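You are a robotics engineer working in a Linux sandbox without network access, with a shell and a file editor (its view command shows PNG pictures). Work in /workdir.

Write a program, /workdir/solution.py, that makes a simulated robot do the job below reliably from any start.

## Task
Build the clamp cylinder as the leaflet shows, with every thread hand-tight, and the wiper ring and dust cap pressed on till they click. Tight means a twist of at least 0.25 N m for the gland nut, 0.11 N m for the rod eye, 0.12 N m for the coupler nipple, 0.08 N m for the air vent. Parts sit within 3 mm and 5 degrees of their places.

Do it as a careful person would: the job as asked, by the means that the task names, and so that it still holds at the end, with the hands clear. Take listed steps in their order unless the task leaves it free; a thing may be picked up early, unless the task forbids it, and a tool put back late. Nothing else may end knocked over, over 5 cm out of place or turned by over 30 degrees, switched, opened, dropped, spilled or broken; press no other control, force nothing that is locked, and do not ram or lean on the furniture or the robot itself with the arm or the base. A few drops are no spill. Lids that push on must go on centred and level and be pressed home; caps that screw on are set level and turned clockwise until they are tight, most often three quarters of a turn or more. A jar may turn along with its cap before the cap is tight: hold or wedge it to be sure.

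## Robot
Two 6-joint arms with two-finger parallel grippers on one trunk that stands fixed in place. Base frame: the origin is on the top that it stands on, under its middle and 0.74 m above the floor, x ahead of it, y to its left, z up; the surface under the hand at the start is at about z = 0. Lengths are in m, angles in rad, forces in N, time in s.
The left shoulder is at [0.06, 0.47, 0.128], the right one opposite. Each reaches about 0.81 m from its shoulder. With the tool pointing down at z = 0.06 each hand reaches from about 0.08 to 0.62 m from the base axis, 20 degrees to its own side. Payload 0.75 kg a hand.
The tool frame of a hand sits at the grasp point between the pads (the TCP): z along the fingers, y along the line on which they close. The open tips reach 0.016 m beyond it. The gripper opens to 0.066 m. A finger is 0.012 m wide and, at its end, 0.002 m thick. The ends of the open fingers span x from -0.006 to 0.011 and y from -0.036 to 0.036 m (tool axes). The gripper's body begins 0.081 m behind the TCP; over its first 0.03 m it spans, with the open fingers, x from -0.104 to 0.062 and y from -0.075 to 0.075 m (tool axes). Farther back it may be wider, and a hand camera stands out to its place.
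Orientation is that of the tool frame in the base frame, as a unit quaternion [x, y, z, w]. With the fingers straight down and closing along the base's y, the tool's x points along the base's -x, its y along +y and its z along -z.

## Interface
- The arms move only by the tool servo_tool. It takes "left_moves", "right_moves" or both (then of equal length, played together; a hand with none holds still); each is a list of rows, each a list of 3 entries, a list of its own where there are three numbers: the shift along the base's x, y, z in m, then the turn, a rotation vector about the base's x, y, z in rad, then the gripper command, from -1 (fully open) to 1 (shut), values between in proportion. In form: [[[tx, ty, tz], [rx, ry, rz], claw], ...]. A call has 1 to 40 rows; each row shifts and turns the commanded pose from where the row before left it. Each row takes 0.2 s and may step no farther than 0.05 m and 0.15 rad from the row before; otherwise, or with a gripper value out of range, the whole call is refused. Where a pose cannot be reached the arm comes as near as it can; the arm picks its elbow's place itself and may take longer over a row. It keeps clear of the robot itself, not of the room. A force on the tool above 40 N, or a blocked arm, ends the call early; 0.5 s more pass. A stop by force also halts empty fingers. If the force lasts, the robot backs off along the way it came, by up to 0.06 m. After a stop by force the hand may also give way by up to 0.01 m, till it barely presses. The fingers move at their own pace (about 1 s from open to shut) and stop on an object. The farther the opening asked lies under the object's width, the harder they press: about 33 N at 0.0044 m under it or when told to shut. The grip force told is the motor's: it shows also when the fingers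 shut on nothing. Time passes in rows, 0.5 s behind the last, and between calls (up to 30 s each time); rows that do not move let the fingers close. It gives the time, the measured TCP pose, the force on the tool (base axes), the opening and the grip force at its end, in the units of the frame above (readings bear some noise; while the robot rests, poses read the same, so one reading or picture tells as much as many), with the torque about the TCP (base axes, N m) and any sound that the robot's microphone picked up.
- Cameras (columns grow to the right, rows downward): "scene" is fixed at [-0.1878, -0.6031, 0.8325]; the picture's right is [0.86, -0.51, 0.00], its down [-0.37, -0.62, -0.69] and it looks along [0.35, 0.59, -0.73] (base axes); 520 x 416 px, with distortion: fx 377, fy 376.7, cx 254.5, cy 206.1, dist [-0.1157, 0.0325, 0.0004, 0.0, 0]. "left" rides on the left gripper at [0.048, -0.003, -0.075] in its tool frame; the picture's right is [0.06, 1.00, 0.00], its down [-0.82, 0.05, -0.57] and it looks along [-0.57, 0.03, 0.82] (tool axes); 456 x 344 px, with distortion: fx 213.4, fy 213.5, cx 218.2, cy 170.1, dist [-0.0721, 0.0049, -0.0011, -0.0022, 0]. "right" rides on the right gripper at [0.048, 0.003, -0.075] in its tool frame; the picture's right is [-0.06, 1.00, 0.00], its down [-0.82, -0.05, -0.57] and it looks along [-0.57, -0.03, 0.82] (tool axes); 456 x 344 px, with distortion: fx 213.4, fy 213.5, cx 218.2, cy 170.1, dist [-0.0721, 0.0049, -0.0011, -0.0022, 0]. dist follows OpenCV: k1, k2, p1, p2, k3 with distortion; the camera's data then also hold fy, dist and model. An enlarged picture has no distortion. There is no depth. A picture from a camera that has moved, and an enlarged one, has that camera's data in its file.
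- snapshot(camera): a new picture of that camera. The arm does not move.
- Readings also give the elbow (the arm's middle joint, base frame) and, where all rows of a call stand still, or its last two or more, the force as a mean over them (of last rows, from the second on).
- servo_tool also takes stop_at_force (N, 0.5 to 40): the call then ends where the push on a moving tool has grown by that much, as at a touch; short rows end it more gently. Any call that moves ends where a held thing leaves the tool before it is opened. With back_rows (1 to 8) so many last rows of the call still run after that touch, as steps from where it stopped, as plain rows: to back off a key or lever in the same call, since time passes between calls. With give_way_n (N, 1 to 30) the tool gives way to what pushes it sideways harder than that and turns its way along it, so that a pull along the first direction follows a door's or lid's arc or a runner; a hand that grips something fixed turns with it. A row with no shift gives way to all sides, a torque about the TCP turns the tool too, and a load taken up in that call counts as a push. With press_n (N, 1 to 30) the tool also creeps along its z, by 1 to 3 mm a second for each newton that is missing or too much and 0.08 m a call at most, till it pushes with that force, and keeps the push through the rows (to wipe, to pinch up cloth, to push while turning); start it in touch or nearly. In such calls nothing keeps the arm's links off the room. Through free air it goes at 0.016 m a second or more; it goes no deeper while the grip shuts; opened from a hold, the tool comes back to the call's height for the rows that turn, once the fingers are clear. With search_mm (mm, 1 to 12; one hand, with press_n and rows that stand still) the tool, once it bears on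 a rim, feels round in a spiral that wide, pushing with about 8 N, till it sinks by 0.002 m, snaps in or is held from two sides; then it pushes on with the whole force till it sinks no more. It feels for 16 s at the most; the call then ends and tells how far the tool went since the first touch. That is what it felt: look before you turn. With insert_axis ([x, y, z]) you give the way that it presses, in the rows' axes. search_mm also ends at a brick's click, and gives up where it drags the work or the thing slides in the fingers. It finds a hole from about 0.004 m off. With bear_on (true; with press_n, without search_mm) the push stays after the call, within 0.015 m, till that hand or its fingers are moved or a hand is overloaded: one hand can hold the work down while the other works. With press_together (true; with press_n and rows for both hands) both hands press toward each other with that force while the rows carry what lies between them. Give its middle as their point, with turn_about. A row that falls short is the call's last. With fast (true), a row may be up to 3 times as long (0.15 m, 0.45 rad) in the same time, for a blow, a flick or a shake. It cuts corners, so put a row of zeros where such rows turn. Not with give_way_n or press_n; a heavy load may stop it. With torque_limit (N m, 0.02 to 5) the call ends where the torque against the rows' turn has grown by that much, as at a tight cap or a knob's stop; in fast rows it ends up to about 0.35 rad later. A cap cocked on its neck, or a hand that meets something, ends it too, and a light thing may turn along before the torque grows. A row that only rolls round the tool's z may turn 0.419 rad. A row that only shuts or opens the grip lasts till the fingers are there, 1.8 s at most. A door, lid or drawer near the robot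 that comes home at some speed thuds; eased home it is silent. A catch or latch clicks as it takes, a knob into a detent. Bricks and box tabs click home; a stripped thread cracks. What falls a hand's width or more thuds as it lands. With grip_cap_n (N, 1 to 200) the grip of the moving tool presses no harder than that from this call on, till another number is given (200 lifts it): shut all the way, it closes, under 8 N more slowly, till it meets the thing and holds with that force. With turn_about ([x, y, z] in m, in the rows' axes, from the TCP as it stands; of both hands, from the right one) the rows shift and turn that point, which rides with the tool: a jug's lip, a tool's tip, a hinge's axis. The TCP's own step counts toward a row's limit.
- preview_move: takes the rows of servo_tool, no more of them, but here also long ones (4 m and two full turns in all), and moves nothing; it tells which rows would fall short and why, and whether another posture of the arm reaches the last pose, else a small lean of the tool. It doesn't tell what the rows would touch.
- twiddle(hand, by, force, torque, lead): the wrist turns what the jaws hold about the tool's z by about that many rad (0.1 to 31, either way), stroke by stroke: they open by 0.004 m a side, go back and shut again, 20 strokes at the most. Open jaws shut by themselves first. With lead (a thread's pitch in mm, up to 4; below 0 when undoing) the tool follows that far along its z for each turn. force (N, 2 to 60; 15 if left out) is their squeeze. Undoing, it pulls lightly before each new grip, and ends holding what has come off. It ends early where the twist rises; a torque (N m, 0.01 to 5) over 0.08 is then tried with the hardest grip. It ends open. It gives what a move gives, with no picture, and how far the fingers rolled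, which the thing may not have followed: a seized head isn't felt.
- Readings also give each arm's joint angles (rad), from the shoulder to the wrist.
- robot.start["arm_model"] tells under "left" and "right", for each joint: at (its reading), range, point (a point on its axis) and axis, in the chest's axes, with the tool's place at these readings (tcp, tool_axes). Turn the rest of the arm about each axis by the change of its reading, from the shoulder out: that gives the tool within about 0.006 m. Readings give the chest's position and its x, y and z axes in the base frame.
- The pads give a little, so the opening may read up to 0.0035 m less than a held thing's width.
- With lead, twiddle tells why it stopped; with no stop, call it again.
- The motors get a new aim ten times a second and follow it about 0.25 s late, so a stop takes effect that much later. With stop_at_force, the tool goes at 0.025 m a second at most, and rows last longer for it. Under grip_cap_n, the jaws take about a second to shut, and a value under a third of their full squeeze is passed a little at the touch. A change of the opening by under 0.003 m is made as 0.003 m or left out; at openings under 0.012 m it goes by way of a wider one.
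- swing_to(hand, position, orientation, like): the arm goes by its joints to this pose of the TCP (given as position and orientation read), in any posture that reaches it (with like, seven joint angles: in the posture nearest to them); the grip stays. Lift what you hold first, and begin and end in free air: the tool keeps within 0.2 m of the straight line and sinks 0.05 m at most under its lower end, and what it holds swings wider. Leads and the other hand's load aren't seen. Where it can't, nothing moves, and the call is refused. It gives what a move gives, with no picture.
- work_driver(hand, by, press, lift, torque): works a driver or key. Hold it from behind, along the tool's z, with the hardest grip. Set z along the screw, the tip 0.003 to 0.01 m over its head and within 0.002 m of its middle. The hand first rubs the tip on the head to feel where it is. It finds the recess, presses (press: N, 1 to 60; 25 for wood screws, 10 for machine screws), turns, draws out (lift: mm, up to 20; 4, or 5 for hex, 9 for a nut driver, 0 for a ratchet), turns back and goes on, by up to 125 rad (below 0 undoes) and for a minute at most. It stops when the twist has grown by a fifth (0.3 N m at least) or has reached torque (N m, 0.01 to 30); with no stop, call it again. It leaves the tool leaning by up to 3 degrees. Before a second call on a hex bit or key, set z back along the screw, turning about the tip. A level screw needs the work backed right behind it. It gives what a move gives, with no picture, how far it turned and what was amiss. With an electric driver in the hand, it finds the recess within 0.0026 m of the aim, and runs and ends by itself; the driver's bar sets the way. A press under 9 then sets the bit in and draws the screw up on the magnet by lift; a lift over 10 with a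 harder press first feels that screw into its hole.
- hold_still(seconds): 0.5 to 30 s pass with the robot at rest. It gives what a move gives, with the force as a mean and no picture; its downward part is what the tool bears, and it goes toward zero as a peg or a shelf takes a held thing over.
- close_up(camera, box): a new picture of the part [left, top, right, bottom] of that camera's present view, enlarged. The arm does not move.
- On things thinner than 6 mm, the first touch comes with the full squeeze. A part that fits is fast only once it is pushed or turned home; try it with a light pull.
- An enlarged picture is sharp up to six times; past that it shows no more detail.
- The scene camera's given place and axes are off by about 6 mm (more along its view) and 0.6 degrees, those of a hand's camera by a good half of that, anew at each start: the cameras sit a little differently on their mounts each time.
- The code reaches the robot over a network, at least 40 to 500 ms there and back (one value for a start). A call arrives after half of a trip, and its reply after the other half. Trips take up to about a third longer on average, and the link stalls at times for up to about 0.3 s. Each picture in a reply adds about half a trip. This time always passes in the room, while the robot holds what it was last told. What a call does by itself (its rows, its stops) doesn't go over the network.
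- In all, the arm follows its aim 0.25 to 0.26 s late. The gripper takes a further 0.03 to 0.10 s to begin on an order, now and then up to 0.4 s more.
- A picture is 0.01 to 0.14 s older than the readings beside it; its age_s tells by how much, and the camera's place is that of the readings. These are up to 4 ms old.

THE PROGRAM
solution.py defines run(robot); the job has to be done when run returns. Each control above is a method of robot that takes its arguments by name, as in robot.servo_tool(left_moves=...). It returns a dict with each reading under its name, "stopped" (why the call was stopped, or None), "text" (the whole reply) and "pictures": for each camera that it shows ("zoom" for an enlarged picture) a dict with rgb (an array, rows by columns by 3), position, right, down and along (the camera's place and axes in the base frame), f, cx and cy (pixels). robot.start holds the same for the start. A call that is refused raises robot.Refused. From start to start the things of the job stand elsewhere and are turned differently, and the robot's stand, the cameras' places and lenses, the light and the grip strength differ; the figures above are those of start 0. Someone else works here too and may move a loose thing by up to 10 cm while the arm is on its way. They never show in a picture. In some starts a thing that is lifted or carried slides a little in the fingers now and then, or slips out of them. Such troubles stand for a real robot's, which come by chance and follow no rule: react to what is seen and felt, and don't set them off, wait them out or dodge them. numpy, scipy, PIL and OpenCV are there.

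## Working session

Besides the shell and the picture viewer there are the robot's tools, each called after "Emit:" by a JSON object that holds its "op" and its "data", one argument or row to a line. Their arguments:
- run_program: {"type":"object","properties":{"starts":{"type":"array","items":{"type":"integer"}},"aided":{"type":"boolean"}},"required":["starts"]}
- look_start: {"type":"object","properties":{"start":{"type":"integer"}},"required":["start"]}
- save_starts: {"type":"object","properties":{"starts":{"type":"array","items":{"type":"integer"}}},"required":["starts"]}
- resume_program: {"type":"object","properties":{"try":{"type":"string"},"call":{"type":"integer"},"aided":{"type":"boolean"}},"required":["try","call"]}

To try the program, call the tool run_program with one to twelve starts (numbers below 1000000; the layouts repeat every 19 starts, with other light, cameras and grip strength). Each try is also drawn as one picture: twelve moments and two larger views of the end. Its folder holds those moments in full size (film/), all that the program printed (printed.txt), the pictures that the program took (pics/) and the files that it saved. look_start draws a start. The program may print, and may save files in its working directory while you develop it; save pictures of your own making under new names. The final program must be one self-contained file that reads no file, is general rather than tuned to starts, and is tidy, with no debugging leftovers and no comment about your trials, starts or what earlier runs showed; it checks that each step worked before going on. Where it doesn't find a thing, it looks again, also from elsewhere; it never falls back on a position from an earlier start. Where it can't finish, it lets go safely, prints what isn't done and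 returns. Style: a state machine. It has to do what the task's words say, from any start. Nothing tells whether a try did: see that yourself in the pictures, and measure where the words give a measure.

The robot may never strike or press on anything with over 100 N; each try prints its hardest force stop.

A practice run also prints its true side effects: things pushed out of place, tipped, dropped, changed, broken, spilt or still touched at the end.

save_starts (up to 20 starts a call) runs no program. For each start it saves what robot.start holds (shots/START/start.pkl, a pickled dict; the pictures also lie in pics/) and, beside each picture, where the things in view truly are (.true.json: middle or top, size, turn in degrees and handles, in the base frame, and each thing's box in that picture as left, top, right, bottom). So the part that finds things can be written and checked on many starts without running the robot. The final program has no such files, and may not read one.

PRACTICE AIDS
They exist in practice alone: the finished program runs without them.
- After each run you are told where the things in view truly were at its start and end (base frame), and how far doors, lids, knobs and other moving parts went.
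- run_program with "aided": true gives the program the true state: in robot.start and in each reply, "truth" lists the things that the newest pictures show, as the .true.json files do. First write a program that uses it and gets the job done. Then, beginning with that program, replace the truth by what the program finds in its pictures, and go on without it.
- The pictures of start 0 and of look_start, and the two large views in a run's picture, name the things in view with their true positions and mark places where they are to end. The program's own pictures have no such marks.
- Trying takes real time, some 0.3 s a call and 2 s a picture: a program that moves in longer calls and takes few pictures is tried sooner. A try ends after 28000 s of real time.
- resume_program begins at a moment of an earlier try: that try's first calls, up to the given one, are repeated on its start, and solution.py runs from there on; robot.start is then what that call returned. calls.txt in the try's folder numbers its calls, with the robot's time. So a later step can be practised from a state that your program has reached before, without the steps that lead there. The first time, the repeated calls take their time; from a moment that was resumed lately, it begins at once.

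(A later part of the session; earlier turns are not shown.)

```bash
cd /workdir && cat src/65_world.py src/70_plan.py
```

```text
# ---------------------------------------------------------------- the table and all on it

class World:
    """Knows where things are, looks for them, and moves the arms among them."""

    def __init__(self, robot):
        self.link = Link(robot)
        self.arms = [Arm(self.link, side) for side in ("left", "right")]
        self.base, self.parts = Thing("cylinder body", "grey"), parts_in_order()
        self.things = [self.base, Thing("fitting holder", "wood")] + self.parts
        self.fixed = [(TRUNK, np.eye(4))] + [
            (ARM_FOOT, frame(arm.shoulder * [1, 1, 0])) for arm in self.arms]
        self.leaflet = None
        self.sightings, self.working = [], None

    def bodies(self, without=()):
        """All that is known to stand about, the arms and what they hold left out."""
        found = self.fixed + ([] if self.leaflet is None else [(SHAPES["leaflet"], self.leaflet)])
        return found + [thing.body for thing in self.things if thing.pose is not None
                        and thing not in without and thing.parent not in self.arms]

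    def near(self, view, thing, place):
        """The bodies that may hide a thing at some place from a view."""
        load = self.load(view.arm)
        found = [load.body] if load not in (None, thing) else []
        sight = np.linspace(place, view.pose[:3, 3], 15)
        for body in self.bodies([thing]):
            if clearance(sight, [body], 1.0) < thing.size.max() / 2 + 15 * MM:
                found.append(body)
        return found

    def lost(self):
        return [thing for thing in self.things if thing.spot is thing.parent is None]

    # looking

    def snapshot(self, arm):
        return View(self.link.call("snapshot", camera=arm.side)["pictures"][arm.side], arm)

    def close_up(self, arm, points, margin):
        """An enlarged view of some points and a margin around them."""
        lens = arm.lens
        seen = carry(inverse(arm.tool @ arm.mount), points)
        slopes = seen[:, :2] / np.maximum(seen[:, 2:], 0.02)
        slopes = slopes * (1 + lens["dist"][0] * np.minimum((slopes ** 2).sum(1, keepdims=True), 2))
        pixels = slopes * lens["f"] + [lens["cx"], lens["cy"]]
        size = np.array(np.shape(lens["rgb"])[1::-1])
        span = np.ptp(pixels, axis=0) + 2 * margin * lens["f"] / max(seen[:, 2].mean(), 0.02)
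        half = size / 2 * np.clip((span / size).max(), 1 / 6, 0.95)
        middle = np.clip((pixels.min(0) + pixels.max(0)) / 2, half, size - half)
        corners = [int(round(value)) for value in np.r_[middle - half, middle + half]]
        return View(self.link.call("close_up", camera=arm.side, box=corners)["pictures"]["zoom"], arm)

    def spread(self, arm):
        """How far a resting thing may seem to be from level and from the table."""
        count = len({tuple(s.q) for s in self.sightings if s.arm is arm})
        height, tilt = (1 * MM, 0.01) if count > 4 else (8 * MM, 0.05)
        return [5 * MM, 5 * MM, height, tilt, tilt, 0.15]

    def note(self, thing, fit):
        """Takes in a fit of a thing on the table."""
        pose = thing.levelled(fit.pose)
        doubt = 4 * MM + 5 * self.spread(fit.view.arm)[2]
        if thing.spot is None or norm(pose[:3, 3] - thing.pose[:3, 3]) > doubt \
                or norm(difference(pose, thing.pose)[3:]) > 0.3:
            thing.put_at(pose)
        if fit.score > 0.3:
            self.sightings.append(Sighting(fit, thing.spot))

    def inspect(self, arm):
        """Takes a picture, follows the known things in it and looks for the lost ones."""
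        view = self.snapshot(arm)
        table = cv2.morphologyEx((view.tint("table") > 0.7).astype(np.uint8), cv2.MORPH_OPEN,
                                 np.ones((7, 7), np.uint8))
        if not table.any():
            return view
        todo = cv2.fillConvexPoly(0 * table, cv2.convexHull(cv2.findNonZero(table)), 1) > 0
        held = [thing.body for thing in self.things if thing.parent is arm]
        robot = view.fingers() + held + self.fixed + arm.bodies(view.q)[3:]
        todo &= ~grown(view.cover(robot), 5)
        noted = []
        for tint in TINTS:
            queue = blobs(todo & (view.tint(tint) > 0.5))
            while queue:
                pixels = queue.pop(0)
                mask = np.zeros_like(todo)
                mask[pixels[:, 1], pixels[:, 0]] = True
                if table[grown(mask, 7) & ~grown(mask, 3)].mean() < 0.3 \
                        or np.percentile(view.tint(tint)[mask], 80) < 0.9:
                    continue
                thing, fit = self.identify(view, tint, pixels, noted)
                if thing:
                    noted.append(thing)
                    self.note(thing, fit)
                    todo &= ~grown(view.cover([(thing.shape, fit.pose)]), 2)
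                    queue += blobs(mask & todo)
        calibrate(self.arms, self.sightings, 5)
        return view

    def identify(self, view, tint, pixels, noted):
        """Which thing a patch of some tint shows, and its fit."""
        centre, reach = pixels.mean(0), np.ptp(pixels, axis=0).max() / 3 + 3
        spread, likely = self.spread(view.arm), []
        place = view.on_level(centre, 0.02)
        if unit(view.pose[:3, 3] - place)[2] < 0.6:
            return None, None
        for thing in self.things:
            if thing.tint == tint and thing not in noted and thing.parent is None:
                pose = thing.resting(view.on_level(centre, thing.centre[2]), 0, thing.tilts[0])
                if 0.3 < len(pixels) / max(view.cover([(thing.shape, pose)]).sum(), 1) < 3:
                    likely.append(thing)
        for thing in likely:
            if thing.spot:
                shift = view.on_level(centre, thing.middle[2]) - thing.middle
                if norm(shift) < 5 * spread[2] + thing.size.max() / 2:
                    fit = match(view, thing, [frame(shift) @ thing.pose], reach, spread,
                                self.near(view, thing, thing.middle))
                    if fit and fit.quality > 0.4:
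                        return thing, fit
        if all(thing.spot for thing in likely):
            return None, None
        close = self.close_up(view.arm, view.on_level(pixels, 0.02), 15 * MM)
        best = None, None
        for thing in likely:
            tilts = thing.tilts[:1] if thing.last_seen is None else thing.tilts
            guesses = []
            for pose in thing.ways_to_rest(place, tilts):
                middle = carry(pose, thing.centre)
                guesses.append(frame(view.on_level(centre, middle[2]) - middle) @ pose)
            fit = match(close, thing, guesses, reach * close.f / view.f, spread,
                        self.near(close, thing, place))
            if fit and fit.quality > (best[1].quality if best[1] else 0.5):
                best = thing, fit
        return best

    def measure(self, arm, thing):
        """Takes a close look at a thing on the table; tells whether it is still there."""
        view = self.close_up(arm, carry(thing.pose, thing.points), 8 * MM)
        fit = match(view, thing, [thing.pose], 6 * MM / view.pixel_size(thing.middle),
                    self.spread(arm), self.near(view, thing, thing.middle))
        if fit is None or fit.quality < 0.4:
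            return False
        self.note(thing, fit)
        calibrate(self.arms, self.sightings)
        return True

    def measure_held(self, arm, part):
        """Finds how a part sits in the fingers, where it may have slid; tells whether it is there."""
        if arm.gap < 5 * MM:
            return False
        view = self.close_up(arm, carry(part.pose, part.points), 8 * MM)
        tool, best = view.tool, None
        for x, z in ((0, 0), (0, 4), (0, 8), (4, 0), (-4, 0), (0, -4)):
            guess = tool @ frame(np.array([x, 0, z]) * MM) @ part.local
            fit = Fit(view, part.shape, guess, [2 * MM, MM, 2 * MM, 0.03, 0.1, 0.1], (), tool[:3, :3], 3 * MM)
            if best is None or fit.score > best.score + 0.03:
                best = fit
            if best.score > 0.6:
                break
        if best.score > 0.2:
            part.local = inverse(tool) @ best.pose
        return best.score > 0.2

    def measure_mounted(self, arm, part):
        """Finds how high a part sits on its way to its seat; tells whether it is there."""
        height, yaw = part.local[2, 3], heading(part.local[:3, 0])
        heights = [height] + list(np.arange(part.seat, max(height, part.entry) + 5 * MM, 5 * MM))
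        yaws = yaw + np.arange(0, 2 * PI / part.flats - 0.1, 0.26) if part.flats else [yaw]
        guesses = [self.base.pose @ frame(part.port + Z * height, rot(Z * yaw))
                   for yaw in yaws for height in heights]
        view = self.close_up(arm, np.vstack([carry(pose, part.points) for pose in guesses]), 8 * MM)
        others, best = self.near(view, part, part.middle), None
        for guess in guesses:
            fit = Fit(view, part.shape, guess, [MM, MM, 3 * MM, 0.02, 0.02, 0.2], others, reach=3 * MM)
            if best is None or fit.score > best.score:
                best = fit
            if best.score > 0.55:
                break
        if best.score > 0.3:
            part.local = inverse(self.base.pose) @ best.pose
        return best.score > 0.3

    def locate_leaflet(self, views):
        """Finds the leaflet as the patch of its size where no view shows the table."""
        xs, ys = np.arange(-0.1, 0.9, 4 * MM), np.arange(-0.75, 0.75, 4 * MM)
        cells = grid(xs, ys, [0.0])
        bare, shown = np.zeros(len(cells)), np.zeros(len(cells), bool)
        for view in views:
            pixels = view.project(cells)
            inside = view.contains(pixels) & (unit(view.pose[:3, 3] - cells)[:, 2] > 0.4)
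            u, v = pixels[inside].round().astype(int).T
            bare[inside] += view.tint("table")[v, u] > 0.7
            shown[inside] |= ~grown(view.cover(view.fingers()), 5)[v, u]
        bare = np.minimum(bare / 2, 1).reshape(len(xs), -1).astype(np.float32)
        offsets, best = square(0.26, 65), (-np.inf, None)
        for yaw in np.radians(np.arange(-130, -49, 2)):
            x, y = (offsets @ rot(Z * yaw)[:2, :2]).T
            foot = (abs(x) < 0.21) & (abs(y) < 0.096)
            rim = (abs(x) < 0.24) & (abs(y + 0.05) < 0.076) & ~foot
            kernel = (rim / rim.sum() - 4 * foot / foot.sum()).reshape(131, 131)
            merit = cv2.filter2D(bare, -1, kernel.astype(np.float32), borderType=cv2.BORDER_CONSTANT)
            if merit.max() > best[0]:
                best = merit.max(), frame(cells[merit.argmax()], rot(Z * yaw))
        self.leaflet = best[1]
        return best[0]

    def survey(self):
        """Looks over the whole table with both hands, which also calibrates them."""
        for arm in self.arms:
            arm.follow(arm.paced([arm.q, arm.aloft(arm.q[0], 0.28), arm.aloft(0, 0.25)], FAST))
        cells, views = self.table_cells(), []
        for arm in self.arms:
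            wanted = np.where(cells[:, 1] * np.sign(arm.shoulder[1]) > -0.1, 1, 0.15)
            tour = list(itertools.islice(self.outlooks(arm, cells, wanted), 9))
            while tour:
                self.go(arm, tour.pop(np.argmin([abs(q - arm.q).max() for q in tour])))
                views.append(self.inspect(arm))
        calibrate(self.arms, self.sightings, 5)
        self.locate_leaflet(views)

    def find(self, thing):
        """Looks for a lost thing, first around where it was last seen, then everywhere."""
        cells = self.table_cells()
        last = np.zeros(3) if thing.last_seen is None else thing.last_seen
        nearby = np.exp(-(norm((cells - last)[:, :2], axis=1) / 0.15) ** 2)
        for wanted, count in ((nearby, 3), (np.ones(len(cells)), 9)):
            for arm in sorted(self.arms, key=lambda arm: norm(arm.shoulder - last)):
                for q in itertools.islice(self.outlooks(arm, cells, wanted), count):
                    self.go(arm, q)
                    self.inspect(arm)
                    if thing.pose is not None:
                        return True
        return False

    def table_cells(self):
        cells = grid(np.arange(-0.06, 0.54, 0.03), np.arange(-0.57, 0.58, 0.03), [0.005])
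        return cells[~hidden(cells, Z, [(shape, pose) for shape, pose in self.fixed[1:]])]

    def outlooks(self, arm, cells, wanted):
        """High postures, each chosen to show much of what the earlier ones did not."""
        view = View(arm.lens, arm)
        free, options, chosen = ~grown(view.cover(view.fingers()), 15), [], []
        screens, inward = self.bodies(), -np.sign(arm.shoulder[1])
        for waist, radius, yaw, tilt in grid(np.radians(np.arange(-15, 80, 15)), (0.2, 0.28, 0.36, 0.44),
                                             np.radians(np.arange(-150, 151, 30)), (-0.35, 0, 0.3)):
            view.q = arm.aloft(waist * inward, radius, yaw, tilt)
            if view.q is None or arm.room(view.q, PALM_SKIN, [WALLS]) < 0.02 \
                    or clearance(carry(view.tool, PALM_SKIN), self.fixed, 0.06) < 0.05:
                continue
            pixels, eye = view.project(cells), view.pose[:3, 3]
            shown = view.contains(pixels, 25) & (unit(eye - cells)[:, 2] > 0.75)
            shown[shown] = free[tuple(pixels[shown, ::-1].astype(int).T)]
            options.append((view.q, eye, shown))
        while options:
            q = chosen[-1] if chosen else arm.q
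            merits = [(wanted[shown] ** 2).sum() / (1 + 0.1 * abs(option - q).max())
                      * (1 + 0.4 * min([1.5] + [abs(option - old)[3:].max() for old in chosen]))
                      for option, _, shown in options]
            q, eye, shown = options.pop(np.argmax(merits))
            shown[shown] = ~hidden(cells[shown], eye, screens)
            wanted = np.where(shown, 0.4 * wanted, wanted)
            chosen.append(q)
            yield q

    # moving

    def load(self, arm):
        return next((thing for thing in self.things if thing.parent is arm), None)

    def obstacles(self, arm, without=()):
        others = [body for other in self.arms if other is not arm for body in other.bodies(other.q)]
        return self.bodies(without) + others + [WALLS]

    def room(self, arm, q, obstacles):
        """How much room the arm and its load have at a posture, up to 3 cm."""
        points, load = hand_skin(arm.gap), self.load(arm)
        if load:
            points = np.vstack([points, carry(load.local, load.points)])
        floor = 0.265 if self.leaflet is None else 0
        return min(arm.room(q, points, obstacles), carry(arm.tool_at(q), points)[:, 2].min() - floor)

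    def route(self, arm, goal):
        """Joint vectors that lead to a goal by the shortest way with room to spare."""
        obstacles, start = self.obstacles(arm), arm.q
        ends = min(self.room(arm, q, obstacles) for q in (start, goal))
        best = np.inf, None
        for height, radius in ((0, 1), (0.09, 1), (0.14, 1), (0.19, 1), (0.24, 1), (0.31, 1),
                               (0.31, 0.36), (0.33, 0.26)):
            up, down = (arm.rising(q, height, radius) for q in (start, goal))
            count = 3 + int(abs(down[-1] - up[-1]) @ [25, 25, 25, 10, 10, 6])
            across = list(np.linspace(up[-1], down[-1], count))
            path = up + across[1:-1] + down[::-1]
            cost = abs(np.diff(path, axis=0) * [2, 2, 2, 1, 1, 0.3]).max(1).sum()
            if cost >= best[0]:
                continue
            tight = min(self.room(arm, q, obstacles) for q in across)
            least = min([tight] + [self.room(arm, q, obstacles) for q in up + down])
            cost += 150 * (0.03 - tight)
            if least > min(8 * MM, ends - 1.5 * MM) and cost < best[0]:
                best = cost, path
        if best[1] is None:
            raise Trouble("no free way for the arm")
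        return best[1]

    def go(self, arm, goal):
        """Moves through free air to a posture, once the other arm is out of the way."""
        if self.working not in (None, arm):
            self.park(self.working)
        self.working = arm
        for _ in range(3):
            stop = arm.follow(arm.paced(self.route(arm, goal), FAST))
            if stop:
                raise Trouble(stop)
            if norm(difference(arm.tool, arm.tool_at(goal)) * [1, 1, 1, .2, .2, .2]) < 0.025:
                return
        raise Trouble(f"the {arm.side} arm did not get there")

    def reach(self, arm, pose):
        q = arm.solve(pose, 0.03)
        if q is None:
            raise Trouble(f"out of the {arm.side} arm's reach")
        self.go(arm, q)

    def park(self, arm):
        self.go(arm, arm.aloft(0, 0.25))
# ---------------------------------------------------------------- planning

TIP = 16 * MM       # how far the finger tips reach beyond the tool's origin
YAWS = np.arange(24) * PI / 12


def stands(pose):
    return pose[2, 2] > 0.9


class Grasp:
    """A way for an arm to take a part at some pose.

    The hand has a yaw and a lean, and leans back by turn before it sets the part down.
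    """

    def __init__(self, arm, part, pose, yaw, lean=0.0, turn=0.0):
        self.arm, self.part, self.pose = arm, part, pose
        self.yaw, self.lean, self.turn = yaw, lean, turn
        rotation = pointing(yaw, lean)
        sideways = abs(rotation[:, 1] @ pose[:3, 2]) < 0.5
        at_waist = stands(pose) or part.flats and sideways
        middle = carry(pose, Z * part.waist if at_waist else part.centre)
        aside = 0.7 * MM if part.torque and stands(pose) else 2.5 * MM
        tool = frame(middle - rotation @ [aside, 0, TIP - part.depth], rotation)
        self.tool = raised(tool, max(0, 1.5 * MM - carry(tool, FINGER_SKINS[0])[:, 2].min()))
        self.local = inverse(self.tool) @ pose
        top = carry(pose, part.points)[:, 2].max()
        self.rise = max(40 * MM, top + TIP + 8 * MM - self.tool[2, 3])
        points = carry(self.local, part.points)
        self.width = 2 * abs(points[points[:, 2] < TIP + 2 * MM, 1]).max()
        self.gap, self.ease = OPEN, -np.inf


def holding(local, yaw, lean, axis):
    """The hand's rotation, near some yaw and lean, that puts the held part's axis along axis."""
    rotation = pointing(yaw, lean)
    return aligning(rotation @ local[:3, 2], axis) @ rotation


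class Planner:
    """Chooses arms, grasps and stopovers on the table."""

    def __init__(self, world):
        self.world = world
        self.failed, self.carries = [], 0

    def obstacles(self, without):
        return self.world.bodies(without) + [WALLS]

    def ease(self, arm, tool, heights, gap, obstacles):
        """How easily the hand passes some heights above a pose: at best 1, and -inf if it can't."""
        postures = [arm.solve(raised(tool, height)) for height in heights]
        if any(q is None for q in postures) or np.ptp(postures, axis=0).max() > 1:
            return -np.inf
        points, room = hand_skin(gap), 2 * carry(tool, PALM_SKIN)[:, 2].min()
        for q in postures:
            room = min(room, arm.room(q, points, obstacles))
            if room < 0:
                return -np.inf
        return min(room / 0.008 - 0.5, 0.9 + room / 0.3) - max(map(arm.strain, postures))

    def grasp(self, arm, part, pose, leans=(0,), turn=0.0):
        """The easiest grasp of a part at some pose."""
        if abs(pose[2, 2]) < 0.9:
            yaws = heading(-pose[:3, 2]) + np.arange(1 if turn else 4) * PI / 2
        elif part.flats:
            yaws = heading(pose[:3, 0]) + np.arange(part.flats) * 2 * PI / part.flats
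        else:
            yaws = YAWS
        obstacles = self.obstacles([part] if part.parent is None else self.assembly())
        options = [Grasp(arm, part, pose, yaw, lean, turn) for yaw in yaws for lean in leans]
        for grasp in options:
            if grasp.width > 60 * MM or arm.solve(grasp.tool) is None \
                    or clearance(carry(grasp.tool, PALM_SKIN), [(part.shape, pose)]) < 2 * MM:
                continue
            for spare, cost in ((20 * MM, 0), (10 * MM, 0.3)):
                gap = min(grasp.width + spare, OPEN)
                ease = self.ease(arm, grasp.tool, np.linspace(0, grasp.rise, 3), gap, obstacles) - cost
                if ease > grasp.ease:
                    grasp.ease, grasp.gap = ease, gap
                if ease > 0.6:
                    break
            grasp.ease -= 0.4 * abs(grasp.lean) * (not turn) + 0.5 * abs(grasp.local[1, 2])
            grasp.ease -= 0.5 * sum(norm(difference(grasp.tool, old) * [9, 9, 9, 1, 1, 1]) < 0.5
                                    for old in self.failed)
        return max(options, key=lambda grasp: grasp.ease)

    def turning(self, arm, part, pose):
        return self.grasp(arm, part, pose, [0.87], PI / 2)

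    # mounting

    def assembly(self):
        base = self.world.base
        return [base] + [part for part in self.world.parts if part.parent is base]

    def over_port(self, part, local, yaw, height):
        """The tool's pose that holds a part upright, its foot at some height on its way."""
        rotation = holding(local, yaw, 0, Z)
        foot = carry(self.world.base.pose, part.port + Z * height)
        return frame(foot - rotation @ local[:3, 3], rotation)

    def mounting(self, arm, part, local):
        """The ease and the yaw of the best way down; a thread starts where the hand can turn far."""
        obstacles, options = self.obstacles(self.assembly()), []
        heights = np.linspace(0, part.rims[0] + 10 * MM - part.entry, 3)
        for yaw in YAWS:
            tool = self.over_port(part, local, yaw, part.entry)
            ease = self.ease(arm, tool, heights, part.width, obstacles)
            if part.torque and ease > -np.inf:
                ease += 0.15 * (self.free_roll(arm, arm.solve(tool), 1) - 5)
            options.append((ease, yaw))
        return max(options)

    def free_roll(self, arm, q, way):
        """How far the hand can turn from a posture, clockwise (1) or back (-1)."""
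        obstacles, points = self.obstacles(self.assembly()), hand_skin(OPEN)
        limit = 2.95 - way * q[5]
        for angle in np.arange(0.2, limit + 0.2, 0.2):
            tool = arm.tool_at(q) @ spin(way * min(angle, limit))
            if clearance(carry(tool, points), obstacles, 0.01) < 6 * MM:
                return angle - 0.2
        return max(limit, 0)

    # stopovers

    def free_cells(self, part, arms):
        """Places on the table with room around them that suit the arms, the best first."""
        cells = grid(np.arange(-0.04, 0.5, 0.015), np.arange(-0.5, 0.5, 0.015), [0.01])
        room = gaps(cells, self.obstacles([part])) - part.size[:2].max() / 2
        merit = np.minimum(room, 0.06) - 0.02 * norm(cells - part.middle, axis=1)
        for arm in arms:
            reach = norm((cells - arm.shoulder)[:, :2], axis=1)
            merit -= 0.2 * np.maximum(abs(reach - 0.34) - 0.07, 0) + (reach > 0.57)
        merit[room < 12 * MM] = -1
        while merit.max() > -0.5:
            cell = cells[merit.argmax()]
            merit[norm(cells - cell, axis=1) < 0.04] = -1
            yield cell

    def laying(self, grasp, local, cell, yaw):
        """The tool's pose that sets a part down at a cell."""
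        part, lean = grasp.part, grasp.lean - grasp.turn
        if not grasp.turn:
            tilt = angle_between(grasp.pose[:3, 2], Z)
        else:
            tilt = 0 if grasp.pose[2, 2] > -0.9 else min(part.tilts, key=lambda tilt: abs(tilt - PI / 2))
        level = unit(pointing(yaw, lean) @ local[:3, 2] * [1, 1, 0])
        tool = frame(rotation=holding(local, yaw, lean, np.cos(tilt) * Z + np.sin(tilt) * level))
        shift = cell - carry(tool @ local, part.centre)
        shift[2] = -carry(tool @ local, part.points)[:, 2].min()
        return frame(shift) @ tool

    def outlook(self, part, pose, fitters):
        """How near a part at some pose is to being mounted; each stopover costs 1."""
        if stands(pose):
            return max([-2] + [min(self.grasp(arm, part, pose).ease, ease) for arm, ease in fitters.items()])
        return max(self.turning(arm, part, pose).ease - (1 if arm in fitters else 1.3)
                   for arm in self.world.arms) - (pose[2, 2] < -0.9)

    def stopover(self, grasp, local, fitters):
        """The merit, cell and hand's yaw of the best place to set a part down for another grasp."""
        arm, part = grasp.arm, grasp.part
        obstacles, best = self.obstacles([part]), (-np.inf, None, None)
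        lists = [self.free_cells(part, {arm, other}) for other in self.world.arms
                 if other in fitters or other is arm]
        cells = (cell for pair in itertools.zip_longest(*lists) for cell in pair if cell is not None)
        for count, cell in enumerate(itertools.islice(cells, 16)):
            options = []
            for yaw in YAWS[::2]:
                tool = self.laying(grasp, local, cell, yaw)
                ease = self.ease(arm, tool, (0, 0.02, 0.05), grasp.width + 16 * MM, obstacles)
                if ease > -np.inf and clearance(carry(tool @ local, part.points), obstacles) > 10 * MM:
                    options.append((ease, yaw, tool @ local))
            options.sort(key=lambda option: -option[0])
            for ease, yaw, laid in options[:1] if options and stands(options[0][2]) else options:
                merit = 0.5 * ease + self.outlook(part, laid, fitters) - 0.02 * count
                if merit > best[0]:
                    best = merit, cell, yaw
            if best[0] > 1.2 - 0.1 * count:
                break
        return best

    def fitters(self, part):
        """The arms that can mount a part, and how easily."""
        local = Grasp(None, part, np.eye(4), 0).local
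        eases = {arm: self.mounting(arm, part, local)[0] for arm in self.world.arms}
        return {arm: ease for arm, ease in eases.items() if ease > max(eases.values()) - 0.5}

    def plan(self, part):
        """The next grasp of a part, and whether it is the one that mounts it."""
        fitters, pose, options = self.fitters(part), part.pose, [(-np.inf, None, False)]
        if not fitters:
            raise Trouble(f"no arm can reach the place of the {part}")
        for arm in fitters if stands(pose) else []:
            grasp = self.grasp(arm, part, pose)
            options.append((1.5 * min(grasp.ease, fitters[arm]) + 1, grasp, True))
        for turn, arm in itertools.product([False] if stands(pose) else [True, False], self.world.arms):
            if max(option[0] for option in options) > 1.2 - (not turn and not stands(pose)):
                break
            grasp = self.turning(arm, part, pose) if turn else self.grasp(arm, part, pose, (-0.3, 0, 0.3))
            if grasp.ease > -np.inf:
                merit = self.stopover(grasp, grasp.local, fitters)[0] + grasp.ease - 1
                options.append((merit - (0 if turn else 0.5 * self.carries), grasp, False))
        _, grasp, mounts = max(options, key=lambda option: option[0])
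        if grasp is None:
            raise Trouble(f"no way to take the {part}")
        return grasp, mounts
```

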